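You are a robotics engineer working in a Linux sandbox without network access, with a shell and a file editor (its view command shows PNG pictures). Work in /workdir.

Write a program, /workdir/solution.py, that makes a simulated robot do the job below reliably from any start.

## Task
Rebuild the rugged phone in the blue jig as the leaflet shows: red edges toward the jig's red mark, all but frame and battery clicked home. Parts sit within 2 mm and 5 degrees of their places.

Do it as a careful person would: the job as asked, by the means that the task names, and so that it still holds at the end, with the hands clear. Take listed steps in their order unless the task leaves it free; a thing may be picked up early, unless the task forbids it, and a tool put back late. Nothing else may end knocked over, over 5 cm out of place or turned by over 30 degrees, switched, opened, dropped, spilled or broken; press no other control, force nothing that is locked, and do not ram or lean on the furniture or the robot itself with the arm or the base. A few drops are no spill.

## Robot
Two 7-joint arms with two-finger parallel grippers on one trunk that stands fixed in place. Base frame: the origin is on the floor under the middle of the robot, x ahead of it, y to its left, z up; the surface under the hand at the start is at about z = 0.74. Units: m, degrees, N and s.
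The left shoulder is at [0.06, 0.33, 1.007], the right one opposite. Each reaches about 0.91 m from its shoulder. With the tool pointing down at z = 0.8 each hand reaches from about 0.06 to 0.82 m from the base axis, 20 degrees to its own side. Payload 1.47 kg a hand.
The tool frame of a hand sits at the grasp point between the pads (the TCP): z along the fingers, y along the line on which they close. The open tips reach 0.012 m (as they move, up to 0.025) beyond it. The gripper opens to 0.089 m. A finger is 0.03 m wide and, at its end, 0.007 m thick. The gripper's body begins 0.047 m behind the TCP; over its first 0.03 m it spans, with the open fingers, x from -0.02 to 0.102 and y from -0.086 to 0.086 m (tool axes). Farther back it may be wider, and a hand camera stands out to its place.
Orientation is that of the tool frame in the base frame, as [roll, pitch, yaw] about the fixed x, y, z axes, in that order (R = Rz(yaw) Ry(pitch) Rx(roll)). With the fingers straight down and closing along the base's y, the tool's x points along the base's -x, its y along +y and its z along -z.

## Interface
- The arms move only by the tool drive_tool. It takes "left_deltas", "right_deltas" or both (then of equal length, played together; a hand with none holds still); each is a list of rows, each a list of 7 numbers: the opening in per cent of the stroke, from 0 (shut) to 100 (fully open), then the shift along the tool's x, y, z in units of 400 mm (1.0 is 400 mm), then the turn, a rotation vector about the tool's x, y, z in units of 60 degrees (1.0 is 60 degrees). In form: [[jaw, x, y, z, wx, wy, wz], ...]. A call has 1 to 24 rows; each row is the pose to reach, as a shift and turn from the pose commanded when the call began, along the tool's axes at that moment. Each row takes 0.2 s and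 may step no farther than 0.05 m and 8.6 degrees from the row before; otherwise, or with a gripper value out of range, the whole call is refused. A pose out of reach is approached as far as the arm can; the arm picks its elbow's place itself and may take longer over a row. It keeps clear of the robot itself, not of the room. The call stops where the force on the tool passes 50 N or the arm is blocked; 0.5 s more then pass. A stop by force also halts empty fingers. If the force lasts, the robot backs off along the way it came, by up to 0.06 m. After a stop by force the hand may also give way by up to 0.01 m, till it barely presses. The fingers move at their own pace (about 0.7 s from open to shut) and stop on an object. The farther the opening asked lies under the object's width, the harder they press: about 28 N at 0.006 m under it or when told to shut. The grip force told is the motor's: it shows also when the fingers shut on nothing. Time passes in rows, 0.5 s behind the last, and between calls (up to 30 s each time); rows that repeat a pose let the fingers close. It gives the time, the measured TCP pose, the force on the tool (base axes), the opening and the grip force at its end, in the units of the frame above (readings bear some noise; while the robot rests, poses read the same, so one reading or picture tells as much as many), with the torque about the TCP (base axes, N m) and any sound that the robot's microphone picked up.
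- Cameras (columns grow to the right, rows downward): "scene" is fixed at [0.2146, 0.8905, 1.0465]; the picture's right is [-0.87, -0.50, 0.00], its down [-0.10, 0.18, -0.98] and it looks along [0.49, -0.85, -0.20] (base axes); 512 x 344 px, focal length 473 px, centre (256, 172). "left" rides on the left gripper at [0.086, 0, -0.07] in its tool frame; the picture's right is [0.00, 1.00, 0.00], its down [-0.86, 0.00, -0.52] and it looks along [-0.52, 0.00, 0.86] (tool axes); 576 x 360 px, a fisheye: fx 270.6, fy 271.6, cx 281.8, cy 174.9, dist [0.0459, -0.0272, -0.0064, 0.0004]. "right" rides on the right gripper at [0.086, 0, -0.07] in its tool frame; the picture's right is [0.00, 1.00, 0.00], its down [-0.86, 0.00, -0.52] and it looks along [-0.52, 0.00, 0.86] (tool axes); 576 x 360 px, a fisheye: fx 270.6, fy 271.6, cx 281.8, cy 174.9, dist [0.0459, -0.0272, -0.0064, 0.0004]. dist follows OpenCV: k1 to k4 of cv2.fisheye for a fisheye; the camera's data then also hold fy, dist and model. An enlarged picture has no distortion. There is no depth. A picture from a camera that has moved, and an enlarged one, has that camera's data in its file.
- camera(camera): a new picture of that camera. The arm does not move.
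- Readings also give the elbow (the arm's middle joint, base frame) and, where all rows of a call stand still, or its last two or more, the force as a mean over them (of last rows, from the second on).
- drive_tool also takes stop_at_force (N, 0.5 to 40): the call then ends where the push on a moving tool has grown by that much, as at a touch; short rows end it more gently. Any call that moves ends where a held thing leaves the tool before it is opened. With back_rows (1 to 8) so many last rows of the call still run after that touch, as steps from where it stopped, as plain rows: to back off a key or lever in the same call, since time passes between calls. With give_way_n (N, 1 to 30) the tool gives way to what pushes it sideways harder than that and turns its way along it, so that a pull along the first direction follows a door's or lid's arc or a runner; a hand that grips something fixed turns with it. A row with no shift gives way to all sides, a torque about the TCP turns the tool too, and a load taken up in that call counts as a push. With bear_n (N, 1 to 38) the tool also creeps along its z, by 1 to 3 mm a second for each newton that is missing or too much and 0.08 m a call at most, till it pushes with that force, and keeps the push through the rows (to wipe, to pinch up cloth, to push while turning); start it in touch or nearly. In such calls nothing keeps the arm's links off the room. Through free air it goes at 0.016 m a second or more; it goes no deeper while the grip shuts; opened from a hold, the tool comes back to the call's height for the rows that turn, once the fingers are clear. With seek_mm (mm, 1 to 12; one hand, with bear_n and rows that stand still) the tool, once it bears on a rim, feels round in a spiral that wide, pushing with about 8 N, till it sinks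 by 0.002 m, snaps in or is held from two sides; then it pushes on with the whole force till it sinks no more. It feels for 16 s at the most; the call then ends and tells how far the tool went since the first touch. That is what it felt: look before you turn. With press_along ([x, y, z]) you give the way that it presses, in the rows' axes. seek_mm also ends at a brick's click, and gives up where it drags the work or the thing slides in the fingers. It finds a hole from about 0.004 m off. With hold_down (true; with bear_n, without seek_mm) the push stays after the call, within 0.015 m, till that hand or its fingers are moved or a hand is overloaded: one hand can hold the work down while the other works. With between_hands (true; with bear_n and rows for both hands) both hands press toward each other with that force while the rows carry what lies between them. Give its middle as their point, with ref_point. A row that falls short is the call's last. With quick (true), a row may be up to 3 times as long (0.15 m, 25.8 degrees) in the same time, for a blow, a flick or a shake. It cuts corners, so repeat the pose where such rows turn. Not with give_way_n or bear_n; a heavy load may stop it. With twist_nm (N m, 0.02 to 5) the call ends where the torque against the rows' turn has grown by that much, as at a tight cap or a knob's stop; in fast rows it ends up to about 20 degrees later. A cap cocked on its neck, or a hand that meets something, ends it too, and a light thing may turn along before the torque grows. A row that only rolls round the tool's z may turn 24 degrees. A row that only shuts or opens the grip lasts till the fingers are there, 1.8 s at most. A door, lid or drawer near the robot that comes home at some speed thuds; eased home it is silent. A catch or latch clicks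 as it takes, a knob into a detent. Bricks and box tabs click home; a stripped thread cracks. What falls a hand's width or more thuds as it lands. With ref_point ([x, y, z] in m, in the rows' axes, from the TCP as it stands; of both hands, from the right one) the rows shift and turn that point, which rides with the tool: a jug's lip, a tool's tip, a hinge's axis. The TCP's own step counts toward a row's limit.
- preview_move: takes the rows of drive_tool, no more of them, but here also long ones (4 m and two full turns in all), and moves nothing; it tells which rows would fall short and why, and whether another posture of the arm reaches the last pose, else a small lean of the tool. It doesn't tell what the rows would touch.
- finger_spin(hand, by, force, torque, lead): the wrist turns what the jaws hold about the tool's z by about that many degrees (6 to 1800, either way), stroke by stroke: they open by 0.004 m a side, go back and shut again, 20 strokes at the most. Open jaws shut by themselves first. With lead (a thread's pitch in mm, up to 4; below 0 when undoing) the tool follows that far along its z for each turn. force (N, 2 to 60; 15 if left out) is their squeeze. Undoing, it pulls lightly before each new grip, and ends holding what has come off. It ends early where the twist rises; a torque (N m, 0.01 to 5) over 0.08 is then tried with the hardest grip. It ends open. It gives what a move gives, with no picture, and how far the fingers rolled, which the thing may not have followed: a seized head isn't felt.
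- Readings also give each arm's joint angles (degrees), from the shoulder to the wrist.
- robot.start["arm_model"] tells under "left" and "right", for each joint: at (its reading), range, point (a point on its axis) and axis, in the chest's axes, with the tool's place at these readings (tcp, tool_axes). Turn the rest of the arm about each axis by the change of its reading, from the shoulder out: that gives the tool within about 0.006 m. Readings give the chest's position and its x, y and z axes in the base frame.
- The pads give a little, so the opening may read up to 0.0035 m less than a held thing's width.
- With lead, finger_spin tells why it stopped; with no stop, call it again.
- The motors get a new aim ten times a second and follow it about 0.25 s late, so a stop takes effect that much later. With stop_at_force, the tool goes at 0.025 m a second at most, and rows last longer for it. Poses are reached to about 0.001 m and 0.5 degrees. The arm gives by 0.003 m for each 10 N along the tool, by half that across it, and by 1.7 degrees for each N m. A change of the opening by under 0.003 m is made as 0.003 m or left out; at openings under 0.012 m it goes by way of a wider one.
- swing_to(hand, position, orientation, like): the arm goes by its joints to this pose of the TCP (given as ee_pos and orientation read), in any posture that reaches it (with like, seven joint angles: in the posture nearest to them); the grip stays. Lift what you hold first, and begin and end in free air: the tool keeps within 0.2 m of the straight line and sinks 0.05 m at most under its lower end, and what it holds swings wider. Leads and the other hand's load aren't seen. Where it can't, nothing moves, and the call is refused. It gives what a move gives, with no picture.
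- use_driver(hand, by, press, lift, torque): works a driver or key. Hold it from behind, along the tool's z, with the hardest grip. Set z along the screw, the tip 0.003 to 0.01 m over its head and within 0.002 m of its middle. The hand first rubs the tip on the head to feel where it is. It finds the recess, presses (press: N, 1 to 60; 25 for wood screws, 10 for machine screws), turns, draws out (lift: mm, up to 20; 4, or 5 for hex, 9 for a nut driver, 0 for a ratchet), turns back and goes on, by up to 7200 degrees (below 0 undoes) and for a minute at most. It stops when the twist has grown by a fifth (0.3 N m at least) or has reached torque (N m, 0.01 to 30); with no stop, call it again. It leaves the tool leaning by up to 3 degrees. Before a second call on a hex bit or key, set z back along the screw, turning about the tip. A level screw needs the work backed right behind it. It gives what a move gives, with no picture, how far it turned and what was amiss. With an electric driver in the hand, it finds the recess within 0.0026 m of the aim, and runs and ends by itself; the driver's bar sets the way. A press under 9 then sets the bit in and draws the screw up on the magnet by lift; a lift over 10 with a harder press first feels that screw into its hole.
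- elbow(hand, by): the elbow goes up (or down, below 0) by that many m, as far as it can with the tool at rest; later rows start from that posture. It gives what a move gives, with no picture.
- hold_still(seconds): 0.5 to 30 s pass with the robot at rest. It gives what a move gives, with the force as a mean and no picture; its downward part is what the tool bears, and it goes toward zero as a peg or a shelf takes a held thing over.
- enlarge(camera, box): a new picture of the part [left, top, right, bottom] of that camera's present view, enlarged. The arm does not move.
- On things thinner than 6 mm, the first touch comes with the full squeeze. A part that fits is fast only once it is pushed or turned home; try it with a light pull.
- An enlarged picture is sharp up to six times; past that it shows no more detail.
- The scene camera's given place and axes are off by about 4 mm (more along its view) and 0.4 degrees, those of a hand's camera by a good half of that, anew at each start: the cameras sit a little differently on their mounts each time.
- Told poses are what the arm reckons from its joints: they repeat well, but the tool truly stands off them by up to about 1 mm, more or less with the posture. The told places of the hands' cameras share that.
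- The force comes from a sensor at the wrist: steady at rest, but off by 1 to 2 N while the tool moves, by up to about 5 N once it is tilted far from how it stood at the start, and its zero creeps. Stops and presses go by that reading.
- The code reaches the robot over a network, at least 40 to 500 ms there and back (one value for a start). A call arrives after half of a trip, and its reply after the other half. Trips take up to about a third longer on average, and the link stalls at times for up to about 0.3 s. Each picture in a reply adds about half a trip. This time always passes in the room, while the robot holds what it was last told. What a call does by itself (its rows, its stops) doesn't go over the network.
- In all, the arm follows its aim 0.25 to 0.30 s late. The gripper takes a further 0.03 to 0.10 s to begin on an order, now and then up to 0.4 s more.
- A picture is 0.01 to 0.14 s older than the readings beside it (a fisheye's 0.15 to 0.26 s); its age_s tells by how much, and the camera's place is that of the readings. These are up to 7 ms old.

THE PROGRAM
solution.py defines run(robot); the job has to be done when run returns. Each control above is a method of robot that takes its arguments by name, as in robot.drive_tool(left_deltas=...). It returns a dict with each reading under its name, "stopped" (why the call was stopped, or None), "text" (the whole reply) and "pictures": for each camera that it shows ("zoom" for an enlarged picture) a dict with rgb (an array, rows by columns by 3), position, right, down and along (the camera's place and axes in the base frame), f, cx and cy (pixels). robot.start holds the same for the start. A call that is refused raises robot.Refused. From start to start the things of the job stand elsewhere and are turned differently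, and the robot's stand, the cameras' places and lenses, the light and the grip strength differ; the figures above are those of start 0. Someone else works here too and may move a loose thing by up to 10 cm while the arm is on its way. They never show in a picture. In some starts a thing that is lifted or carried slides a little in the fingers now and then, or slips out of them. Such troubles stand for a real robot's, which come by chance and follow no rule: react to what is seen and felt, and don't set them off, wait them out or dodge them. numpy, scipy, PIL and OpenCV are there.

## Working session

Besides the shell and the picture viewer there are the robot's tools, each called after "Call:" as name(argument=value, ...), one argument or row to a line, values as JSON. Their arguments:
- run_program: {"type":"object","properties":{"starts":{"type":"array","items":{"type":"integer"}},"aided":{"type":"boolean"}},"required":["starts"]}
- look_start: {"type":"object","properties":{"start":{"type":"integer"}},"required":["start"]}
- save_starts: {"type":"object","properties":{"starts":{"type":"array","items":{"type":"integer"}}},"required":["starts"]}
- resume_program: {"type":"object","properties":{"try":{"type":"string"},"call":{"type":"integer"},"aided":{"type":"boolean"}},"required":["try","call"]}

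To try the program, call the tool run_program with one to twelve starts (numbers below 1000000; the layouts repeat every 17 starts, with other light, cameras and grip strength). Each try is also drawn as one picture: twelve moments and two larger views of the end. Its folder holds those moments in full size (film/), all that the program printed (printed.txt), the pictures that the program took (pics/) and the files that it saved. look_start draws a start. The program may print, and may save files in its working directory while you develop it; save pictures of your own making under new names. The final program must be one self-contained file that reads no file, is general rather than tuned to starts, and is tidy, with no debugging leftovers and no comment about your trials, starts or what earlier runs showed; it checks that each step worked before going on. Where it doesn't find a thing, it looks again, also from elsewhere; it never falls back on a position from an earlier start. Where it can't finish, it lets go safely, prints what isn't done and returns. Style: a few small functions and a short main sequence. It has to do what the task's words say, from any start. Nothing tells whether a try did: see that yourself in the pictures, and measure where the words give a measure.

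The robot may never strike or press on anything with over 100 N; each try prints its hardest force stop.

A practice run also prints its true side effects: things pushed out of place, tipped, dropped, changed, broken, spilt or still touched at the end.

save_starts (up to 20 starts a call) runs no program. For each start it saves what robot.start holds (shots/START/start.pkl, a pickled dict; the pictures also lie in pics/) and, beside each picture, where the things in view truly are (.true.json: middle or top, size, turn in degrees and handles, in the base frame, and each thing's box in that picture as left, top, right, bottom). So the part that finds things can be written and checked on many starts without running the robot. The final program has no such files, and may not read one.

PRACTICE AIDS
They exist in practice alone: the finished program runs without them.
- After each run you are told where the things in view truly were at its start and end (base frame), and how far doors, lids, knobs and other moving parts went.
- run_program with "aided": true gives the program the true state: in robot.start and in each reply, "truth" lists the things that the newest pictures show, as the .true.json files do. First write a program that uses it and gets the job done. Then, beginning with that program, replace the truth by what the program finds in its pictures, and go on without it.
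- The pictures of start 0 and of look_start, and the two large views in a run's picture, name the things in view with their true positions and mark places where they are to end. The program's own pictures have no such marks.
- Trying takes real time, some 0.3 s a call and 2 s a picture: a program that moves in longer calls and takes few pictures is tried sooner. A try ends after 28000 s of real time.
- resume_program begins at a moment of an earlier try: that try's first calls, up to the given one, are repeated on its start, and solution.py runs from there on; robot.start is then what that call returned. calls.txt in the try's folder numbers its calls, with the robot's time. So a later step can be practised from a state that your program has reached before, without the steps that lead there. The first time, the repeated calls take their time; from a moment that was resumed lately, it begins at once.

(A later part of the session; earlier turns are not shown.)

```bash
cd /workdir/dev; wc -l src/*; cat src/a_geom.py src/b_shapes.py src/b_table.py
```

```text
   55 src/a_geom.py
  100 src/b_shapes.py
   55 src/b_table.py
  182 src/c_view.py
  138 src/d_hand.py
  173 src/e_find.py
  292 src/f_work.py
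  995 total
"""Rebuilds the rugged phone with the left hand. Lengths are in mm, angles in degrees.

Every part has a model of its edges. The model is searched for in the hand camera's pictures, the part is
gripped, lined up with its seat while it is in the hand, set down, and pressed until it is heard to snap.
A thing's own axes: x toward its red edge, z up from its underside.
The hand's axes: x toward its camera, y along the closing line, z up along the fingers.
"""
from contextlib import suppress
from dataclasses import dataclass, replace
from operator import itemgetter

import cv2
import numpy as np
from scipy.spatial.transform import Rotation

inv, first = np.linalg.inv, itemgetter(0)
UP = np.array([0.0, 0.0, 1.0])
TABLE = 740.0


class Trouble(Exception):
    """A step did not work out."""


# ---------------------------------------------------------------- geometry

def pose(place=(0, 0, 0), yaw=0.0, lean=0.0, roll=0.0):
    """A 4x4 pose; a positive lean raises the x axis."""
    m = np.eye(4)
    m[:3, :3] = Rotation.from_euler("ZYX", [yaw, -lean, roll], degrees=True).as_matrix()
    m[:3, 3] = place
    return m


def angles(m):
    """Yaw, lean and roll of a pose."""
    return Rotation.from_matrix(m[:3, :3]).as_euler("ZYX", degrees=True) * [1, -1, 1]


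def apply(m, points):
    return np.asarray(points) @ m[:3, :3].T + m[:3, 3]


def shifted(m, by):
    return pose(by) @ m


def upright(m):
    return pose(m[:3, 3], angles(m)[0])


def wrap(angle, period=360.0):
    return (angle + period / 2) % period - period / 2


# ---------------------------------------------------------------- models of the parts

@dataclass
class Shape:
    """Edge samples (place, outward normal, and whether only seen from that side) and solid boxes."""
    edges: np.ndarray
    boxes: np.ndarray

    def __add__(self, other):
        return Shape(np.vstack([self.edges, other.edges]), np.vstack([self.boxes, other.boxes]))

    def at(self, place):
        return Shape(self.edges + np.r_[place, 0, 0, 0, 0], self.boxes + np.asarray(place))


NOTHING = Shape(np.zeros((0, 7)), np.zeros((0, 2, 3)))


def mark(x, y, length, width, z, corner=0.0, facing=0):
    """A flat outline; a circle if the corner radius is half the length."""
    step = np.clip(max(length, width) / 40, 0.5, 2.0)
    if 2 * corner >= length == width:
        turn = np.linspace(0, 2 * np.pi, max(8, int(np.pi * length / step)), endpoint=False)
        normals = np.c_[np.cos(turn), np.sin(turn)]
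        points = normals * length / 2
    else:
        points, normals = [], []
        for normal, out, side in (((1, 0), length, width), ((0, 1), width, length)):
            reach = max(0.0, side / 2 - corner - 0.6)
            for along in np.linspace(-reach, reach, int(2 * reach / step) + 1):
                for sign in (1, -1):
                    normals.append(sign * np.array(normal))
                    points.append(normals[-1] * out / 2 + along * np.array(normal[::-1]))
    zero = np.zeros(len(points))
    return Shape(np.c_[np.add(points, (x, y)), zero + z, normals, zero, zero + facing], NOTHING.boxes)


def solid(x, y, length, width, low, high):
    box = [[x - length / 2, y - width / 2, low], [x + length / 2, y + width / 2, high]]
    return Shape(NOTHING.edges, np.array([box], float))


def block(x, y, length, width, low, high, corner=0.0, bevel=0.0):
    """A block or a cylinder: its top edge (of a bevelled one only the outline) and the foot that faces the camera."""
    inset = 0.6 * corner + bevel + 0.2
    return (mark(x, y, length - bevel, width - bevel, high - bevel / 2, corner, facing=-1 if bevel else 0)
            + mark(x, y, length - bevel, width - bevel, low + bevel / 2, corner, facing=1)
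            + solid(x, y, length - inset, width - inset, low, high - bevel - 0.1))


def socket(x, y, length, width, z, is_round=False):
    """The low rim that takes a part of this size."""
    corner = length if is_round else 0
    shape = (mark(x, y, length + 3.15, width + 3.15, z + 1.5, corner)
             + mark(x, y, length + 3.15, width + 3.15, z, corner, facing=1)
             + mark(x, y, length + 0.7, width + 0.7, z, corner, facing=-1))
    for sign in () if is_round else (1, -1):
        shape += solid(x + sign * (length / 2 + 0.9), y, 1.0, width + 2.8, z, z + 1.3)
        shape += solid(x, y + sign * (width / 2 + 0.9), length + 2.8, 1.0, z, z + 1.3)
    return shape


def disc(x, y, diameter, z):
    return mark(x, y, diameter, diameter, z, diameter)


def several(shapes):
    return sum(shapes, NOTHING)


def shield(width):
    """Its holes count threefold, as they alone tell it from a plain plate."""
    return block(0, 0, 18, width, 0, 4.2) + several(3 * [disc(x, y, 1.2, 4.2) for x in (-5, 0, 5) for y in (-3, 3)])


def camera_module(side, lens):
    return block(0, 0, side + 0.1, side + 0.1, 0, 5.8) + disc(0, 0, side - 2, 6) + disc(0, 0, side - 3.1, 6.8) + disc(0, 0, lens, 6.8)


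JIG = (block(0, 0, 176.4, 83.7, -12.7, 0, 1, 0.6) + mark(79.5, 0, 5.8, 44.2, 4.8)
       + several(block(x, 0, 9.2, 48.2, 0, 4.5, 1, 0.6) for x in (-79.3, 79.3))
       + several(block(x, y, 10.4, 7.8, 0, 4.1, 1, 0.6) for x in (-67.3, 67.3) for y in (-34.3, 34.3)))
FRAME = (block(0, 0, 148.3, 60.6, 0.4, 5.5, 7, 0.6) + mark(0, 0, 136.5, 50.3, 6) + mark(66, 0, 8.2, 44, 6)
         + mark(14.8, 1, 70, 8, 6) + several(solid(x, 0, 2.6, 54, 6, 9) for x in (-69.4, -40.5, 18.5, 69.4)))
LOGIC = (block(0, 0, 48.3, 50.2, 2, 3.2) + mark(22.75, 0, 2.8, 50.2, 3.2) + mark(-12, -11, 10, 14, 3.2) + mark(-12, 15, 10, 6, 3.2)
         + socket(13, -14, 14, 14, 3.2) + socket(13, 2.6, 10, 10, 3.2) + socket(13, 17, 13, 8, 3.2)
         + socket(-12, -11, 18, 20, 3.2) + socket(-12, 15, 18, 12, 3.2))
CHARGER = (block(0, 0, 26.3, 50.2, 2, 3.2) + mark(11.75, 0, 2.8, 50.2, 3.2) + block(-10.8, 4.3, 4.5, 4.5, 3.2, 4.4)
           + socket(0, -11, 16, 22, 3.2) + socket(0, 14, 10, 10, 3.2, True))
BATTERY = block(0, 0, 56.2, 50.3, 0, 9, 1, 0.6) + mark(25.1, 0, 6.2, 49.7, 9, 1)
SHELL = (block(0, 0, 148, 60.1, 0, 13.2, 7) + mark(71.2, 0, 4.6, 44, 13.2) + disc(57, 2.6, 7.5, 13.2) + disc(57, -14, 11.6, 13.2)
         + several(mark(6 * i - 23.4, 0, 2.5, 40, 13.2) for i in range(6))
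         + several(mark(-46, y, 14, 11, 13.2) for y in (-7.5, 7.5))
         + socket(-46, 0, 24, 34, 13.2) + socket(57, -6, 20, 36, 13.2) + socket(26, 0, 13, 13, 13.2, True))
EARPIECE = block(0, 0, 13, 8, 0, 5.8) + mark(0, 0, 9, 4, 5.8)
SPEAKER = block(0, 0, 16, 22.1, 0, 6.2, 0.5) + mark(0, 0, 11.2, 16.2, 6.2, 2)
MOTOR = block(0, 0, 10, 10, 0, 5.2, 5, 0.4) + disc(0, 0, 6.8, 5.2)
LENS_COVER = block(0, 0, 20.1, 36.1, 0, 4.1, 2) + several(disc(0, y, d, 4.1) for y in (-8.3, 8.3) for d in (10, 12.5))
SENSOR = block(0, 0, 13.1, 13.1, 0, 4.5, 7, 0.4) + disc(0, 0, 6.4, 4.5)
HATCH = block(0, 0, 24.1, 34.1, 0, 4, 2) + several(mark(x, 0, 1.7, 24.1, 4) for x in (-6, 0, 6))


@dataclass
class Part:
    """A thing to find; all but the jig also have a seat in the jig's axes and a way to be gripped."""
    name: str
    shape: Shape
    size: tuple           # along x, y and z
    tint: tuple           # brightness, redness and blueness of its middle against the table's
    period: float         # the turn after which it looks the same
    seat: tuple = (0, 0, 0)
    grip: float = 2.0     # height of the fingertips over its underside
    turn: float = 0.0     # the hand's heading against its x axis
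    clicks: bool = True
    at: np.ndarray = None
    searches: int = 0     # how often the whole table was searched for it
    tried: list = None    # the ways in which it could not be taken since it was last held

    @property
    def radius(self):
        return np.hypot(*self.size[:2]) / 2

    @property
    def long(self):
        """Too long to be gripped by its ends."""
        return self.size[0] > 80

    @property
    def rest(self):
        """How far over its seat it lies before it is pressed."""
        return 1.2 * self.clicks


ROUND = 1e-6


def parts():
    """The phone's parts in the leaflet's order."""
    return [
        Part("screen frame", FRAME, (148, 60, 6), (-5, 0, 2), 360, (0, 0, 0), 1, clicks=False),
        Part("logic board", LOGIC, (48, 50, 4.7), (-37, -11, 15), 360, (44, 0, 6.2), -0.7),
        Part("charging board", CHARGER, (26, 50, 4.7), (-27, -15, -2), 360, (-55, 0, 6.2), -0.7),
        Part("wide camera", camera_module(10, 4.3), (10, 10, 6), (-56, -4, 10), 90, (57, 2.6, 9.65), 1.2),
        Part("earpiece", EARPIECE, (13, 8, 5.8), (-37, 2, -7), 180, (57, 17, 9.55), 1.4, -90),
        Part("main camera", camera_module(14, 6), (14, 14, 6), (-52, -5, 10), 90, (57, -14, 9.65), 1.2, -90),
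        Part("large shield", shield(20), (18, 20, 4.2), (10, -2, 4), 180, (32, -11, 9.6), 0.5),
        Part("small shield", shield(12), (18, 12, 4.2), (-16, 23, -23), 180, (32, 15, 9.6), 0.5),
        Part("vibration motor", MOTOR, (10, 10, 5.1), (-9, -13, 25), ROUND, (-55, 14, 9.7), 1),
        Part("loudspeaker", SPEAKER, (16, 22, 6.2), (14, -2, 5), 180, (-55, -11, 9.9), 1.6, -90),
        Part("thick battery", BATTERY, (56, 50, 9), (14, -4, 8), 360, (-11, 0, 5.85), 3.8, clicks=False),
        Part("back shell", SHELL, (148, 60, 13.2), (-20, 4, -37), 360, (0, 0, 5.95), 5),
        Part("lens cover", LENS_COVER, (20, 36, 4.1), (-33, -4, 8), 180, (57, -6, 19.65), 0.4),
        Part("finger sensor", SENSOR, (13, 13, 4.5), (-29, -34, 7), ROUND, (26, 0, 19.35), 0.6),
        Part("card hatch", HATCH, (24, 34, 4), (-32, -4, 10), 180, (-46, 0, 19.65), 0.3),
    ]
```

```bash
cd /workdir/dev; cat src/c_view.py src/d_hand.py
```

```text
# ---------------------------------------------------------------- seeing

def tip_length(opening):
    """How far the fingertips reach beyond the grasp point."""
    return np.interp(opening, [0, 9.6, 17.7, 30.7, 45, 57.7, 70.7, 88.7], [24.1, 25, 25.2, 24.9, 23.6, 21.8, 18.4, 12.1])


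def hand_boxes(opening):
    """The gripper as boxes in its own axes."""
    tip = -tip_length(opening)
    shape = solid(0, 0, 80, 172, 44, 80)
    for sign in (1, -1):
        for thickness, above_tip in ((7.5, -0.5), (15, 9), (45, 30)):
            shape += solid(0, sign * (opening / 2 + 0.3 + thickness / 2), 33, thickness, tip + above_tip, 47)
    return shape.boxes


def hidden(eye, points, boxes):
    """Which points have a box between them and the eye."""
    ray = eye - points + 1e-9
    out = np.zeros(len(points), bool)
    for low, high in boxes:
        a, b = (low - points) / ray, (high - points) / ray
        out |= np.minimum(a, b).max(1).clip(0) < np.maximum(a, b).min(1).clip(None, 1)
    return out


class View:
    """An enlarged picture with the poses of its camera and of the hand."""

    def __init__(self, picture, hand, opening, mount):
        self.rgb = picture["rgb"]
        self.image = cv2.GaussianBlur(np.sqrt(self.rgb.astype(np.float32) * 255), (0, 0), 0.8)
        self.focal, self.centre = picture["f"], np.array([picture["cx"], picture["cy"]]) - 0.5
        self.hand, self.opening = hand, opening
        camera = pose(np.array(picture["position"]) * 1000)
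        camera[:3, :3] = np.transpose([picture["right"], picture["down"], picture["along"]])
        self.camera = camera @ mount

    def pixels(self, points, nudge=np.eye(4)):
        seen = apply(inv(self.camera @ nudge), points)
        return self.centre + self.focal * seen[..., :2] / np.maximum(seen[..., 2:], 1)

    def sample(self, pixels):
        pixels = pixels.astype(np.float32)
        return cv2.remap(self.image, pixels[..., 0], pixels[..., 1], cv2.INTER_LINEAR, borderMode=cv2.BORDER_REPLICATE)

    def margin(self, pixels):
        """How many pixels lie between these and the picture's border."""
        return np.minimum(pixels, np.array(self.rgb.shape[1::-1]) - 1 - pixels).min(-1)

    def visible(self, shape, at, others=()):
        """Which edge samples of a shape at this pose are in sight; others are (shape, pose) pairs in the way."""
        eye, points = self.camera[:3, 3], apply(at, shape.edges[:, :3])
        toward = ((apply(inv(at), eye) - shape.edges[:, :3]) * shape.edges[:, 3:6]).sum(1)
        good = (toward - 15) * shape.edges[:, 6] >= 0
        good &= self.margin(self.pixels(points)) > 8
        for boxes, m in [(hand_boxes(self.opening), self.hand), (shape.boxes, at)] + [(s.boxes, m) for s, m in others]:
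            good[good] = ~hidden(apply(inv(m), eye), apply(inv(m), points[good]), boxes)
        return good


class Plan:
    """A picture laid on a level square around a middle, and the directions of its edges (as doubled angles)."""

    def __init__(self, view, middle, half, resolution):
        self.half, self.resolution = half, resolution
        rows, columns = (np.indices((2 * half + 1,) * 2) - half) * resolution
        self.points = middle + np.dstack([columns, rows, 0 * rows])
        pixels = view.pixels(self.points)
        self.image = view.sample(pixels)
        dx, dy = (cv2.Sobel(self.image, cv2.CV_32F, *d, scale=0.125) for d in ((1, 0), (0, 1)))
        power = (dx * dx + dy * dy).sum(2)
        strength = (view.margin(pixels) > 4) / (0.6 * power + 0.6 * cv2.GaussianBlur(power, (0, 0), 1.5) + 12)
        tensor = np.dstack([(dx * dx - dy * dy).sum(2), 2 * (dx * dy).sum(2)]) * strength[..., None]
        self.edges = cv2.GaussianBlur(tensor.astype(np.float32), (0, 0), 0.7)

    def squares(self):
        """Each cell's squared distance from the middle."""
        return ((np.indices(self.image.shape[:2]) - self.half) ** 2).sum(0) * self.resolution ** 2

    def around(self, values, inner, outer):
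        """The mean of these values over a ring round each cell."""
        reach = int(outer / self.resolution) + 1
        distance = np.hypot(*np.ogrid[-reach:reach + 1, -reach:reach + 1]) * self.resolution
        ring = np.float32((distance >= inner) & (distance <= outer))
        return cv2.filter2D(values.astype(np.float32), -1, ring / ring.sum())

    def clutter(self, inner, outer):
        return self.around(np.linalg.norm(self.edges, axis=2), inner, outer)

    def off_colour(self, tint, white, inner, outer):
        """How far the colour round each cell lies from a tint; about 1 at the tolerance."""
        colour = self.around(100 * np.log((self.image + 1) / white), inner, outer)
        colour = colour @ np.float32([[1 / 3, 1, 0], [1 / 3, -1, -1], [1 / 3, 0, 1]])
        return np.linalg.norm((colour - tint) / (np.abs(tint) * [0.25, 0.4, 0.4] + [25, 7, 7]), axis=2)


def search(view, shape, guess, reach, turns, resolution, others=(), penalty=None, keep=1):
    """The best (score, pose) matches of a shape within reach of a guess and at these turns from it."""
    eye, middle = view.camera[:3, 3], guess[:3, 3] + UP * np.median(shape.edges[:, 2])
    size = int((np.linalg.norm(shape.edges[:, :2], axis=1).max() + np.ptp(shape.edges[:, 2])) / resolution) + 4
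    span = int(reach / resolution)
    plan = Plan(view, middle, span + size, resolution)
    best, best_turn = np.full((2 * span + 1,) * 2, -1.0), np.zeros((2 * span + 1,) * 2)
    seen = shape.edges[view.visible(shape, guess, others)]
    for turn in turns:
        at = guess @ pose(yaw=turn)
        edges = shape.edges[view.visible(shape, at, others)] if abs(turn) > 10 else seen
        rays = apply(at, edges[:, :3]) - eye
        cells = np.rint((eye + rays * (middle[2] - eye[2]) / rays[:, 2:] - middle) / resolution).astype(int)
        cells = cells.clip(-size, size) + size
        double = 2 * (np.arctan2(edges[:, 4], edges[:, 3]) + np.radians(angles(at)[0]))
        template = np.zeros((2 * size + 1, 2 * size + 1, 2), np.float32)
        np.add.at(template, (cells[:, 1], cells[:, 0]), np.c_[np.cos(double), np.sin(double)])
        score = cv2.matchTemplate(plan.edges, template, cv2.TM_CCORR) / max(len(edges), 30)
        best_turn[score > best] = turn
        best = np.maximum(best, score)
    if penalty:
        best -= penalty(plan)[size:-size, size:-size]
    found = []
    for _ in range(keep):
        row, column = np.unravel_index(best.argmax(), best.shape)
        offset = np.array([column - span, row - span, 0]) * resolution
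        found.append((best[row, column], shifted(guess, offset) @ pose(yaw=best_turn[row, column])))
        cv2.circle(best, (int(column), int(row)), size // 2, -1.0, -1)
    return found


def nearest_edges(view, start, ahead, reach):
    """The picture's edges across these short lines, within reach (pixels): places, normals and weights."""
    along = (ahead - start) / np.linalg.norm(ahead - start, axis=1, keepdims=True)
    normal = along[:, ::-1] * [1, -1]
    across = np.arange(-reach - 1, reach + 1.1, 0.5)
    grid = (start[:, None, None] + normal[:, None, None] * across[:, None, None]
            + along[:, None, None] * np.arange(-2, 3)[:, None])
    profile = view.sample(grid.reshape(len(start), -1, 2)).reshape(len(start), len(across), 5, 3).mean(2)
    slope = np.linalg.norm(profile[:, 2:] - profile[:, :-2], axis=2)
    before, here, after, across = slope[:, :-2], slope[:, 1:-1], slope[:, 2:], across[2:-2]
    merit = here * (here >= before) * (here > after) * np.exp(-(across / reach) ** 2)
    pick = np.arange(len(start)), merit.argmax(1)
    bend = np.minimum(before[pick] - 2 * here[pick] + after[pick], -1e-6)
    offset = across[pick[1]] + np.clip(0.25 * (before[pick] - after[pick]) / bend, -0.5, 0.5)
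    return start + normal * offset[:, None], normal, np.clip(here[pick] / 6 - 0.3, 0, 1) * (merit[pick] > 0)


def nudge(values):
    return pose(values[:3], *values[3:])


def fit(views, shape, guess, doubt, others=(), reaches=(6, 4, 3, 2, 2)):
    """Lays a shape on the pictures' edges.

    doubt tells how far x, y, z, yaw, lean and roll may lie from the guess; six more free the camera's mount.
    Returns the pose, the share of the samples that lie on an edge, and the correction of the mount.
    """
    seen = [(view, shape.edges[view.visible(shape, guess, others)]) for view in views]
    seen = [(view, edges) for view, edges in seen if len(edges) > 8]
    if not seen:
        return guess, 0.0, np.eye(4)
    values, free = np.zeros(12), len(doubt)

    def project(values, slide=0.0):
        at, mount = guess @ nudge(values[:6]), nudge(values[6:])
        return [view.pixels(apply(at, edges[:, :3] + slide * np.cross(UP, edges[:, 3:6])), mount) for view, edges in seen]

    for reach in reaches:
        lines = zip(seen, project(values), project(values, 0.1))
        place, normal, weight = map(np.concatenate, zip(*(nearest_edges(v, a, b, reach) for (v, _), a, b in lines)))
        now = np.vstack(project(values))
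        slopes = np.transpose([((np.vstack(project(values + 0.01 * axis)) - now) * normal).sum(1) * 100
                               for axis in np.eye(12)[:free]])
        miss, change, prior = ((place - now) * normal).sum(1), np.zeros(free), 4 / np.square(doubt)
        for _ in range(4):
            trust = weight / (1 + ((miss - slopes @ change) / (reach / 3)) ** 2)
            change = np.linalg.solve(slopes.T * trust @ slopes + np.diag(prior), slopes.T * trust @ miss - prior * values[:free])
        values[:free] += change
    tolerance = max(1.2, 0.2 * views[0].focal / np.linalg.norm((views[0].camera - guess)[:3, 3]))
    share = np.mean((weight > 0.2) & (abs(miss - slopes @ change) < tolerance))
    return guess @ nudge(values[:6]), share, nudge(values[6:])


# ---------------------------------------------------------------- moving

FLIP = np.diag([1.0, -1, -1, 1])
OPEN, CLEAR_HEIGHT, PAD_HALF = 89.0, 818.0, 15.3
SIDE_GIVE = 0.15  # mm for each N
SHOULDER = np.array([60.0, 330, 1007])
PARK = np.array([400.0, 400, 1030])
LENS = np.array([86.0, 0, 70])
LENS_AXES = np.array([[0, -1, 0], [-0.857, 0, 0.515], [-0.515, 0, -0.857]])


def in_reach(goal):
    """Whether the left arm gets its hand to a pose with the elbow still bent."""
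    shoulder = apply(inv(goal), SHOULDER)
    return np.hypot(np.hypot(*shoulder[:2]) - 76, shoulder[2] - 247) < 636


def unwound(heading):
    """A heading within half a turn of the middle of the wrist's range."""
    return wrap(heading - 20) + 20


def raised(goal, height=CLEAR_HEIGHT):
    return shifted(goal, UP * max(0.0, height - goal[2, 3]))


class Hand:
    """One arm, moved by absolute poses, and its camera."""

    def __init__(self, robot, side):
        self.robot, self.side, self.snapped, self.mount = robot, side, False, np.eye(4)
        self.fisheye = robot.camera(camera=side)["pictures"][side]
        self.begin(robot.start)

    def begin(self, reply):
        """Goes on from the pose that this reply tells."""
        self.read(reply)
        self.aim, self.jaw = self.pose, self.opening
        self.heading = unwound(angles(self.pose)[0])

    def read(self, reply):
        self.reply = reply
        tool = pose(np.array(reply[self.side + "_ee_pos"]) * 1000)
        tool[:3, :3] = Rotation.from_euler("xyz", reply[self.side + "_orientation"], degrees=True).as_matrix()
        self.pose, self.opening = tool @ FLIP, reply[self.side + "_grip_width"] * 1000
        self.force = np.array(reply.get(self.side + "_mean force") or reply[self.side + "_force"])
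        self.holds = reply[self.side + "_grasp_force"] > 5 and self.opening > 2
        self.joints = reply[self.side + "_joint angles"]
        self.snapped |= any(line.startswith("heard") and "snap" in line for line in reply.get("text", "").splitlines())

    def move(self, goal=None, jaw=None, step=40.0, rest=0, **options):
        """Goes straight to a pose, in rows of this step. False if it was stopped or fell short."""
        goal = self.aim if goal is None else goal
        self.jaw = self.jaw if jaw is None else jaw
        start = np.r_[self.aim[:3, 3], self.heading, angles(self.aim)[1:]]
        way = np.r_[goal[:3, 3], angles(goal)] - start
        way[3] = wrap(way[3]) if abs(wrap(way[3])) < 15 else unwound(angles(goal)[0]) - self.heading
        count = int(max(1, np.linalg.norm(way[:3]) / step + 0.99, np.linalg.norm(way[3:]) / 7 + 0.99))
        stations = [start + way * min(1, (i + 1) / count) for i in range(count + rest)]
        for done in range(0, len(stations), 20):
            batch = stations[done:done + 20]
            rows = [self.row(pose(s[:3], *s[3:])) for s in batch]
            self.read(self.robot.drive_tool(**{self.side + "_deltas": rows}, **options))
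            self.aim, self.heading = pose(batch[-1][:3], *batch[-1][3:]), batch[-1][3]
            if self.reply["stopped"] or "out of reach" in self.reply["text"]:
                share = (self.pose[:3, 3] - start[:3]) @ way[:3] / max(way[:3] @ way[:3], 1e-6)
                end = start + way * np.clip(share, 0, 1)
                self.aim, self.heading = pose(end[:3], *end[3:]), end[3]
                if "stop_at_force" not in options:
                    self.settle(0)
                return False
        if rest and abs(self.force[2]) < 3:
            self.settle(0.5)
        return True

    def settle(self, play):
        """Takes the measured pose as the commanded one, but for this much play."""
        turns = angles(self.pose) + np.clip(wrap(angles(self.aim) - angles(self.pose)), -0.7 * play, 0.7 * play)
        self.heading += wrap(turns[0] - self.heading)
        self.aim = pose(self.pose[:3, 3] + np.clip((self.aim - self.pose)[:3, 3], -play, play), *turns)

    def park(self):
        """Goes up out of the way, and brings the wrist to the middle of its range."""
        self.move(raised(self.aim, 950), step=15)
        self.move(pose(PARK, *angles(self.aim)))
        with suppress(self.robot.Refused):
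            self.begin(self.robot.swing_to(hand=self.side, position=(PARK / 1000).tolist(), orientation=[180, 0, 0],
                                           like=[*self.joints[:4], 0, 70, -25]))

    def flipped(self):
        return self.joints[1] < 0

    def lengthwise(self, at):
        """The turn, 0 or 180, that lays the pads along a thing's x axis with the lesser roll of the wrist."""
        return 180 * (abs(wrap(self.heading - angles(at)[0])) > 135)

    def travel(self, goal, jaw=None, height=CLEAR_HEIGHT, **options):
        """Rises clear of the work and goes across to a pose, or to above it."""
        risen = self.aim[2, 3] > height - 1 or self.move(raised(self.aim, height), step=15)
        if not (risen and self.move(raised(goal, height), jaw, rest=3, **options)):
            raise Trouble("the hand was stopped on its way")

    def lower(self, goal, beyond=0.0):
        """Goes down to a pose, then slowly this much beyond it. True if it met something."""
        near = shifted(goal, UP * (4 if beyond else 0))
        if self.aim[2, 3] > near[2, 3] and not self.move(near, step=4, rest=0 if beyond else 2, stop_at_force=4):
            return True
        return bool(beyond) and not self.move(shifted(goal, -UP * beyond), step=1, stop_at_force=2.5)

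    def push(self, most):
        """Pushes straight down from a touch, steering against sideways forces, till a snap or this force."""
        start, zero, drift = self.pose, self.force, np.zeros(3)
        for _ in range(25):
            load = self.force - zero
            if self.snapped or load[2] > most:
                break
            side = (SIDE_GIVE * load + (start - self.pose)[:3, 3]) * [1, 1, 0]
            drift += 0.35 * side
            if not self.move(shifted(self.aim, 0.8 * side + drift - UP * np.clip(0.3 * (most + 1 - load[2]), 0.5, 1.6)), rest=3):
                break
        self.move(start, step=5)

    def row(self, goal):
        delta = inv(self.aim @ FLIP) @ goal @ FLIP
        turn = Rotation.from_matrix(delta[:3, :3]).as_rotvec(degrees=True)
        return [float(v) for v in (np.clip(self.jaw / 0.89, 0, 100), *(delta[:3, 3] / 400), *(turn / 60))]

    def look(self, place, radius):
        """An enlarged picture of what lies within this radius of a place."""
        x, y, z = ray = LENS_AXES @ (apply(inv(self.pose), place) - LENS)
        eye = self.fisheye
        scale = eye["f"] * np.arctan2(np.hypot(x, y), z) / max(np.hypot(x, y), 1e-6)
        size = np.array(eye["rgb"].shape[1::-1])
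        half = np.clip(eye["f"] * np.arctan2(radius, np.linalg.norm(ray)), 45, size[1] / 2)
        middle = np.clip([eye["cx"] + scale * x, eye["cy"] + scale * y], half, size - half)
        box = [int(v) for v in (*(middle - half), *(middle + half))]
        picture = self.robot.enlarge(camera=self.side, box=box)["pictures"]["zoom"]
        return View(picture, self.pose, self.opening, self.mount)
```

```bash
cd /workdir/dev; cat src/e_find.py src/f_work.py
```

```text
# ---------------------------------------------------------------- finding

SURVEY = [(x, y) for i, x in enumerate((330, 500, 670, 840)) for y in (505, 340, 175, 10)[::(-1) ** i]]
WORK_DEPTH = 272.0  # from the jig to just before the leaflet
ASIDE = 55.0  # of the two pictures that tell heights
LEVEL = [pose()]
TILTS = LEVEL + [pose(-UP * tilt / 6.5, 0, tilt * np.cos(way), tilt * np.sin(way))
                 for tilt in (12, 24) for way in np.radians(range(0, 360, 720 // tilt))]


def shows_red(view, part, at):
    """Whether there is a red edge where a part at this pose has its own."""
    strip = np.mgrid[0.36:0.55:24j, -0.25:0.25:9j, 1:2].T[0] * part.size
    colour = np.log(view.sample(view.pixels(apply(at, strip))) + 1)
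    return (colour[..., 0] - colour[..., 1]).mean(0).max() > 0.2


def recognise(view, white, part, guess, reach, keep=1):
    """Matches of a part at any turn, by its edges, its colours and the plain ground around it."""
    resolution = np.clip(part.radius / 45, 0.33, 1.2) * (1.6 if reach > 50 else 1)
    step = np.degrees(2 * resolution / part.radius)

    def penalty(plan):
        own = plan.off_colour(part.tint, white, 0, 0.4 * min(part.size[:2]))
        ring = part.radius + 3, part.radius + 9
        ground = 0.1 * np.clip(plan.off_colour((-3, -2, 3), white, *ring) - 0.7, 0, 1) + 0.4 * plan.clutter(*ring)
        return 0.3 * np.clip(own - 0.7, 0, 1.5) + ground * (part.radius < 25)

    def red_end_first(score, at):
        ends = [end for end in (at, at @ pose(yaw=180)) if shows_red(view, part, end)]
        return (score, ends[0]) if ends else (score - 0.12, at)

    turns = np.arange(-part.period / 2, part.period / 2, step)
    matches = search(view, part.shape, guess, reach, turns, resolution, penalty=penalty, keep=keep)
    return [red_end_first(*match) for match in matches] if part.period == 360 else matches


def measure(view, shape, guess, reach, swing, doubt, others=(), tilts=(), enough=(0.4, 0.62)):
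    """The exact pose of a shape within this reach and swing of a guess, or near one of these tilts.

    None unless enough of its edges fit: a least share, and a least sum of that share and the search's score.
    """
    radius = np.linalg.norm(shape.edges[:, :2], axis=1).max()
    resolution = np.clip(radius / 150, 0.25, 0.4)
    turns = np.linspace(-swing, swing, 2 * int(np.radians(swing) * radius / resolution / 2) + 1) if swing > 1 else [0]

    def match(guess, doubt, reaches):
        score, start = search(view, shape, guess, reach, turns, resolution, others, lambda plan: 0.003 * plan.squares())[0]
        at, share, _ = fit([view], shape, start, doubt, others, reaches)
        return share, score, at

    share, score, at = match(guess, doubt, (6, 4, 3, 2, 2))
    if share < 0.85 and tilts:
        askew = max((match(guess @ tilt, (3, 3, 2.5, 2, 4, 4), (12, 9, 6, 4, 3, 2)) for tilt in tilts), key=first)
        if askew[0] > share + 0.12:
            share, score, at = askew
    return at if share > enough[0] and share + score > enough[1] else None


def obstacles(views, white, part):
    """Points on the edges round a part, in its axes, from two pictures taken from either side of it."""
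    cell, steps = 0.4, np.arange(-12, 15)
    seen = [recognise(view, white, part, part.at, 3.5)[0][1] for view in views]
    plans = [Plan(view, at[:3, 3] + UP * part.size[2], int((part.radius + 27) / cell), cell) for view, at in zip(views, seen)]
    one, other = (plan.image - cv2.GaussianBlur(plan.image, (0, 0), 3) for plan in plans)
    unlike = np.array([cv2.blur(abs(one - np.roll(other, step, (0, 1))).sum(2), (5, 5)) for step in steps])
    sure = (np.linalg.norm(plans[0].edges, axis=2) > 0.5) & (unlike.min(0) < 0.6 * np.median(unlike, axis=0))
    to_part = inv(pose(seen[0][:3, 3], angles(part.at)[0]))
    eye, points = apply(to_part, views[0].camera[:3, 3]), apply(to_part, plans[0].points[sure])
    own = hidden(eye, 2 * points - eye, solid(0, 0, part.size[0] + 4, part.size[1] + 4, -2, part.size[2]).boxes)
    return (points + (eye - points) * steps[unlike.argmin(0)[sure], None] * cell / (2 * ASIDE))[~own]


class Bench:
    """The working hand and what it knows of the table."""

    def __init__(self, robot):
        Hand(robot, "right").move(pose((300, -300, 1060), 180))
        self.hand = Hand(robot, "left")
        self.hand.park()
        self.jig = Part("jig", JIG, (176, 83, 0), (-8, -29, 26), 360)
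        self.built = JIG
        self.views, self.white, self.heights, self.lie = {}, None, {}, 90.0

    def overhead(self, place, radius, aside=0.0):
        """A picture from as nearly straight above a place as the arm gets, or from this far aside along x and y."""
        low, high = np.add((350, 0), abs(aside)), np.subtract((620, 600), abs(aside))
        self.hand.travel(pose((*np.clip((place[0] + radius / 2 - 38, place[1]), low, high) + aside, 990), 0, 31), OPEN)
        return self.hand.look(place, radius)

    def survey(self, offset):
        self.views = {(x, y): self.overhead((x, y, TABLE + 10), 110) for x, y in np.add(SURVEY, offset)}
        self.white = np.median([np.median(view.image, axis=(0, 1)) for view in self.views.values()], axis=0)

    def likely(self, part):
        """The poses in the work area at which the survey shows something like a part."""
        height = TABLE + (12.5 if part is self.jig else 0 if part.long else 11)
        yaw = self.lie if part.period == ROUND else 90
        depth = np.inf if part is self.jig else self.jig.at[0, 3] + WORK_DEPTH
        matches = [match for spot, view in self.views.items() if spot[0] - 90 < depth
                   for match in recognise(view, self.white, part, pose((*spot, height), yaw), 90, keep=3) if match[1][0, 3] < depth]
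        matches.sort(key=first, reverse=True)
        poses = []
        for score, at in matches:
            if score > matches[0][0] - 0.15 and all(np.linalg.norm((at - other)[:2, 3]) > 20 for other in poses):
                poses.append(at)
        return poses[:5]

    def inspect(self, part, guesses, reach=30):
        """The best (score, pose) of a part in close looks at these guesses."""
        matches = [recognise(self.overhead(at[:3, 3], part.radius + reach + 5), self.white, part, at, reach)[0] for at in guesses]
        return max(matches, key=first, default=(0, None))

    def locate(self, part):
        """Finds a part where it was or where the last survey shows it, else by a new survey from other places."""
        known = part.at is not None
        score, at = self.inspect(part, [part.at], 45) if known else self.inspect(part, self.likely(part))
        if score < 0.53:
            self.survey((0, 45, -45)[part.searches % 3])
            part.searches += 1
            score, at = max((max(score + 0.15, 0.48) if known else score, at), self.inspect(part, self.likely(part)), key=first)
        if score < 0.45:
            raise Trouble("it was not found")
        if part.period == 180 and not known:
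            self.lie = angles(at)[0]  # round parts are taken to lie like their neighbours
        part.at = at if part is self.jig else raised(at, self.ground(at)[2, 3])

    def level(self):
        """Sets the jig's height by its end bar; the arm tells another height once its shoulder has flipped."""
        hand, jig = self.hand, self.jig
        if hand.flipped() not in self.heights and not hand.holds:
            bar, back = replace(jig, at=jig.at @ pose((94, 0, 0)), size=(0, 0, 5)), hand.aim
            feel_height(hand, bar, Grip(hand.lengthwise(jig.at)))
            if not self.heights or abs(bar.at[2, 3] - jig.at[2, 3]) < 3.2:
                jig.at[2, 3] = self.heights[hand.flipped()] = bar.at[2, 3]
            hand.travel(back)
        jig.at[2, 3] = self.heights.get(hand.flipped(), jig.at[2, 3])

    def ground(self, at):
        """This pose, let down on what lies under it."""
        place, boxes = apply(inv(self.jig.at), at[:3, 3])[:2], self.built.boxes
        under = ((boxes[:, 0, :2] <= place) & (place <= boxes[:, 1, :2])).all(1)
        return pose((*at[:2, 3], self.jig.at[2, 3] + boxes[under, 1, 2].max(initial=-8)), angles(at)[0])

    def free_spot(self):
        """The emptiest place on the table in front of the jig."""
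        middle = np.array([self.jig.at[0, 3] - 130, self.jig.at[1, 3], TABLE])
        clutter = Plan(self.overhead(middle, 120), middle, 110, 1.0).clutter(0, 55)[55:-55, 90:-90]
        row, column = np.unravel_index(clutter.argmin(), clutter.shape)
        return middle + [column - 20, row - 55, 0]

    def calibrate(self):
        """Finds the jig by sight and touch, and the camera's mount by looking at it from four sides."""
        hand, jig, views = self.hand, self.jig, []
        self.heights.clear()
        self.locate(jig)
        for turn in (90, 0, -90, -180):
            hand.travel(shifted(jig.at, UP * 100) @ pose(yaw=turn), OPEN)
            views.append(hand.look(jig.at[:3, 3], jig.radius))
        seen = np.array([search(view, JIG, jig.at, 10, np.arange(-2, 2.1, 0.5), 0.5)[0][1] for view in views])
        jig.at = pose((*seen[:, :2, 3].mean(0), jig.at[2, 3]), np.mean([angles(at)[0] for at in seen]))
        self.level()
        rough = pose(np.mean([view.camera[:3, :3].T @ (jig.at - at)[:3, 3] for view, at in zip(views, seen)], axis=0))
        for view in views:
            view.camera = view.camera @ rough
        jig.at, share, fine = fit(views, JIG, jig.at, (2, 2, 0.05, 1, 0.02, 0.02, 2, 2, 2, 0.4, 0.4, 0.4), reaches=(8, 6, 4, 3, 3))
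        if share < 0.3:
            raise Trouble("the jig could not be measured")
        hand.mount = rough @ fine
        for view in self.views.values():
            view.camera = view.camera @ hand.mount


# ---------------------------------------------------------------- handling

PLAY = 5.0  # how much wider than a part the fingers open


@dataclass
class Grip:
    """The hand's heading against a thing's x axis, and its lean."""
    turn: float
    lean: float = 0.0


def over(at, grip, opening, height):
    """The hand's pose with the lowest edge of its fingertips at this height over a thing's underside."""
    return at @ pose(UP * height, grip.turn, grip.lean) @ pose((PAD_HALF if grip.lean else 0, 0, tip_length(opening)))


def feel_height(hand, part, grip, opening=0.0):
    """Touches a part's top, and corrects its height by that."""
    top = over(part.at, grip, opening, part.size[2])
    hand.travel(top, opening, stop_at_force=14)
    if not hand.lower(top, beyond=part.at[2, 3] + part.size[2] + 4 - TABLE):
        raise Trouble("its top was not felt")
    part.at = shifted(part.at, UP * (hand.pose[2, 3] - top[2, 3]))


def width_of(part, turn):
    return part.size[0 if round(turn / 90) % 2 else 1]


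def sight(bench, part, grip, roughly):
    """A loose part's pose, by a touch and a look from just above; unless roughly, it has to lie level."""
    hand, opening = bench.hand, width_of(part, grip.turn) + 14
    feel_height(hand, part, grip)
    bench.level()
    hand.move(over(part.at, grip, opening, part.size[2] + 12))
    hand.move(jaw=opening, rest=4)
    view = hand.look(part.at[:3, 3] + UP * part.size[2] / 2, part.radius + 10)
    doubt, tilts = (1, 1, 0.1, min(2, part.period), 0.1, 0.1), TILTS if roughly and part.radius > 25 else ()
    at = measure(view, part.shape, part.at, 8, min(6, part.period / 2), doubt, (), tilts, (0.25, 0.62) if roughly else (0.4, 1.05))
    if at is None or hand.snapped:
        raise Trouble("it does not lie loose where it was seen")
    part.at = upright(at)
    return at


def pick(bench, part, grip, roughly=False):
    """Grips and lifts a part; returns its pose in the hand."""
    hand, width = bench.hand, width_of(part, grip.turn)
    at = sight(bench, part, grip, roughly)
    deep = over(at, grip, width, part.grip - 2 * roughly)
    shallow = over(at, grip, width, part.grip + 2.4 + 5 * np.linalg.norm(at[:2, 2]))
    hand.move(over(at, grip, width, part.size[2] + 12), width + PLAY + 2 * roughly, rest=3)
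    if hand.lower(deep) and hand.pose[2, 3] > shallow[2, 3]:
        raise Trouble("the fingers met something")
    hand.move(raised(hand.aim, hand.pose[2, 3] - 0.5), width - 7, rest=4)
    held = inv(hand.pose) @ at
    if abs(hand.opening - width) > 1.8 or not hand.move(shifted(hand.aim, UP * 12), step=4, stop_at_force=15):
        raise Trouble("it was not gripped")
    part.tried = []
    return pose(held[:3, 3] * [1, 0, 1], 0, -grip.lean) @ pose(yaw=-grip.turn)


def check_hold(hand):
    if not hand.holds:
        raise Trouble("it slipped from the fingers")


def carry(bench, part, held, goal):
    """Takes a held part to above a pose, keeping low till it nears the phone; returns the hand's pose for that."""
    hand, there = bench.hand, goal @ inv(held)
    path = np.linspace((hand.aim @ held)[:3, 3], goal[:3, 3], 20)
    near = (abs(apply(inv(bench.jig.at), path))[:, :2] < np.add((94, 50), part.radius)).all(1)
    low_way = (path[max(0, near.argmax() - 1)] - path[0]) * [1, 1, 0]
    floor = bench.jig.at[2, 3] + (there - goal)[2, 3]
    try:
        hand.travel(pose(hand.aim[:3, 3] + low_way, hand.heading, angles(there)[1]), height=floor + 12.5, step=12)
        hand.travel(there, height=floor + max(15, bench.built.boxes[:, 1, 2].max() + 8), step=12)
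        check_hold(hand)
    finally:
        part.at = bench.ground(hand.pose @ held)
    return pose(there[:3, 3], *angles(there)[:2])


def let_go(hand, rise=14.0):
    hand.move(jaw=max(hand.opening, hand.jaw) + 4.5, rest=3)
    hand.move(shifted(hand.aim, UP * rise), step=5, rest=2)


def within_reach(part, grip):
    return in_reach(raised(over(part.at, grip, 0, part.size[2])))


def drag(bench, part, grip, way):
    """Slides a part this way with the fingertips on its top."""
    hand = bench.hand
    feel_height(hand, part, grip, opening=24 * part.long)
    start = hand.aim
    hand.move(shifted(start, -UP * 3), step=1)
    hand.move(shifted(hand.aim, way), step=4)
    part.at = shifted(part.at, (hand.pose - start)[:3, 3] * [1, 1, 0])
    hand.move(shifted(hand.aim, UP * 15), step=5, rest=1)


def stage(bench, part, grip):
    """Sets a part down on a free spot near the robot."""
    spot = pose(bench.free_spot(), angles(part.at if grip.lean else bench.jig.at)[0])
    held = pick(bench, part, grip, roughly=True)
    bench.hand.lower(shifted(carry(bench, part, held, spot), UP * 2), beyond=8)
    let_go(bench.hand)
    bench.hand.park()
    part.at = spot


def bring_near(bench, part):
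    """Fetches a part with a leaning hand to where the upright hand reaches it."""
    if part.long:
        way = np.zeros(3)
        while not within_reach(replace(part, at=shifted(part.at, way * 0.8)), Grip(0)):
            way[0] -= 5
        drag(bench, part, Grip(-angles(part.at)[0], 30), way)
    else:
        x, y, _ = apply(inv(part.at), SHOULDER)
        grips = [Grip(90 * round(np.arctan2(-y, -x) * 2 / np.pi), lean) for lean in (20, 26, 32, 38, 44)]
        stage(bench, part, next((grip for grip in grips if within_reach(part, grip)), grips[-1]))


def crowding(points, part, grip):
    """How much of these obstacles reaches into the fingers' place in a grip."""
    opening = width_of(part, grip.turn) + PLAY
    x, y, z = apply(inv(over(pose(), grip, opening, part.grip) @ pose(-UP * tip_length(opening))), points).T
    depth = np.min([PAD_HALF - abs(x), opening / 2 + 7 + 0.45 * z - abs(y), z - 1.5], axis=0)
    return np.clip(depth + 0.5, 0, 3).sum() / 20


def way_out(points, part):
    """The level direction that leads a part away from these obstacles."""
    half = np.divide(part.size[:2], 2)
    offsets = points[:, :2].clip(-half, half) - points[:, :2]
    push = points[:, 2].clip(0, 5) / (np.linalg.norm(offsets, axis=1) + 2) ** 3 @ offsets
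    return part.at[:3, :2] @ push / max(np.linalg.norm(push), 1e-9)


def loosen(bench, part):
    """Moves a part to where it can be gripped as usual, in the way that has the most room; False if there is no need."""
    views = [bench.overhead(part.at[:3, 3], part.radius + 36, aside) for aside in (-ASIDE, ASIDE)]
    points, grips = obstacles(views, bench.white, part), [Grip(best_turn(bench, part, part.turn))]
    if not part.long:
        grips.append(Grip(best_turn(bench, part, part.turn + 90)))
        grips += [Grip(turn, lean) for turn in (0, 90, 180, 270) for lean in (20, 45) if within_reach(part, Grip(turn, lean))
                  and (lean < 30 or abs(wrap(angles(part.at)[0] + turn)) > 50)]  # else the wrist would flip

    def cost(way, grip):
        failures = sum(4 * ((grip.turn - other.turn) % 180 == 0) + 8 * (grip == other) for done, other in part.tried if done is way)
        return {None: 0, stage: 3, drag: 8 if part.long else 20}[way] + grip.lean / 15 + crowding(points, part, grip) + failures

    way, grip = min([(None, grips[0])] + [(way, grip) for way in (stage, drag) for grip in grips], key=lambda pair: cost(*pair))
    part.tried.append((way, grip))
    if way is stage:
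        stage(bench, part, grip)
    elif way is drag:
        sight(bench, part, grip, roughly=True)
        drag(bench, part, grip, 20 * way_out(points, part))
    return way is not None


def compare(bench, part, guess, reach, doubt=(1, 1, 0.1, 2, 0.3, 0.3)):
    """A part's pose (None if it is not seen) and its seat's, both from one picture."""
    seat = bench.jig.at @ pose(part.seat)
    view = bench.hand.look((seat[:3, 3] + guess[:3, 3]) / 2 + UP * part.size[2] / 2, part.radius + 20)
    swing, tilts = min(2 * doubt[3], part.period / 2), LEVEL if part.radius > 18 else ()
    at = measure(view, part.shape, guess, reach, swing, doubt, [(bench.built, bench.jig.at)], tilts)
    cover = [(part.shape, guess if at is None else at)]
    jig = measure(view, bench.built, bench.jig.at, 3, 0, (1, 1, 0.1, 0.2, 0.05, 0.05), cover)
    return at, seat if jig is None else jig @ pose(part.seat)


def miss(part, at, seat):
    """The level move that takes a part to its seat, and the farthest that any of its edges has to go."""
    turn = wrap(angles(seat)[0] - angles(at)[0], part.period)
    move = pose(seat[:3, 3] * [1, 1, 0], turn) @ pose(-at[:3, 3] * [1, 1, 0])
    return move, np.linalg.norm((seat - at)[:2, 3]) + abs(np.radians(turn)) * part.size[0] / 2


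def place(bench, part, held):
    """Lines a held part up over its seat, sets it down, corrects what is still amiss, and lets go."""
    hand, seat = bench.hand, bench.jig.at @ pose(part.seat)
    hand.lower(shifted(carry(bench, part, held, shifted(seat, UP * part.rest)), UP * 8))
    bench.level()
    for touches in range(5):
        check_hold(hand)
        at, seat = compare(bench, part, hand.pose @ held, 6, (1, 1, 0.1, 0.4, 0.3, 0.3))
        at = hand.pose @ held if at is None else at
        held, gap = inv(hand.pose) @ at, (at - seat)[2, 3] - part.rest
        move, distance = miss(part, at, seat)
        if hand.snapped or touches == 4 or touches and distance + max(gap, 0) / 2 < 1:
            break
        home = move @ pose(hand.pose[:3, 3] - UP * gap, angles(hand.pose)[0])
        if touches:
            hand.move(shifted(hand.aim, UP * 3))
        hand.move(raised(home, hand.aim[2, 3]), rest=3)
        hand.lower(home, beyond=4)
    let_go(hand)
    part.at = shifted(seat, UP * part.rest)


def press(bench, part):
    """Presses a part that lies on its seat with shut fingertips until it is home."""
    hand = bench.hand
    hand.move(jaw=hand.jaw + 10, rest=3)
    at, seat = compare(bench, part, part.at, 6)
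    if at is not None and miss(part, at, seat)[1] > 2:
        part.at = upright(at)
        raise Trouble("it lies beside its seat")
    top = over(seat, Grip(hand.lengthwise(seat)), 0, part.size[2] + part.rest)
    hand.move(shifted(top, UP * 12), jaw=0, rest=4)
    hand.lower(top, beyond=5)
    level = -3 < hand.pose[2, 3] - top[2, 3] < 1 + part.clicks
    if part.clicks and level:
        hand.push(46)
    hand.move(shifted(top, UP * 14), step=5, rest=1)
    if not (hand.snapped if part.clicks else level):
        raise Trouble("it did not go home")


def best_turn(bench, part, turn):
    """This turn of the grip or the opposite one: that which suits the wrist and keeps the camera toward the jig."""
    def cost(turn):
        grip = part.at @ pose(yaw=turn)
        strain = max(0, abs(unwound(angles(grip)[0]) - 20) - 125)
        return np.linalg.norm(apply(grip, LENS)[:2] - bench.jig.at[:2, 3]) + 30 * strain

    return min(turn, turn + 180, key=cost)


def fetch(bench, part):
    """Finds and picks a part; one that is out of reach or hemmed in is moved first."""
    bench.locate(part)
    if not within_reach(part, Grip(part.turn)):
        bring_near(bench, part)
        bench.locate(part)
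    if part.tried is None:
        part.tried = []
    else:
        for _ in range(3):
            if not loosen(bench, part):
                break
            bench.locate(part)
    return pick(bench, part, Grip(best_turn(bench, part, part.turn)))


def install(bench, part):
    hand = bench.hand
    if not hand.snapped:
        place(bench, part, fetch(bench, part))
    if not hand.snapped:
        press(bench, part)
    bench.built += part.shape.at(part.seat)
    hand.snapped = False


def withdraw(hand):
    """Sets down what is in the hand, and parks the arm."""
    if hand.holds:
        hand.lower(shifted(hand.aim, -UP * 4), beyond=70)
        let_go(hand)
    hand.park()


def persist(bench, part, step):
    """Repeats a step till it works."""
    for _ in range(14):
        try:
            return step()
        except Trouble as trouble:
            print(f"{part.name}: {trouble}")
            withdraw(bench.hand)
    raise Trouble(f"no way was found to deal with the {part.name}")


def run(robot):
    bench, todo = Bench(robot), parts()
    try:
        persist(bench, bench.jig, bench.calibrate)
        while todo:
            persist(bench, todo[0], lambda: install(bench, todo[0]))
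            todo.pop(0)
    except (Trouble, robot.Refused) as trouble:
        print(f"Stopped: {trouble}. Not fitted: {', '.join(part.name for part in todo)}.")
    withdraw(bench.hand)
```

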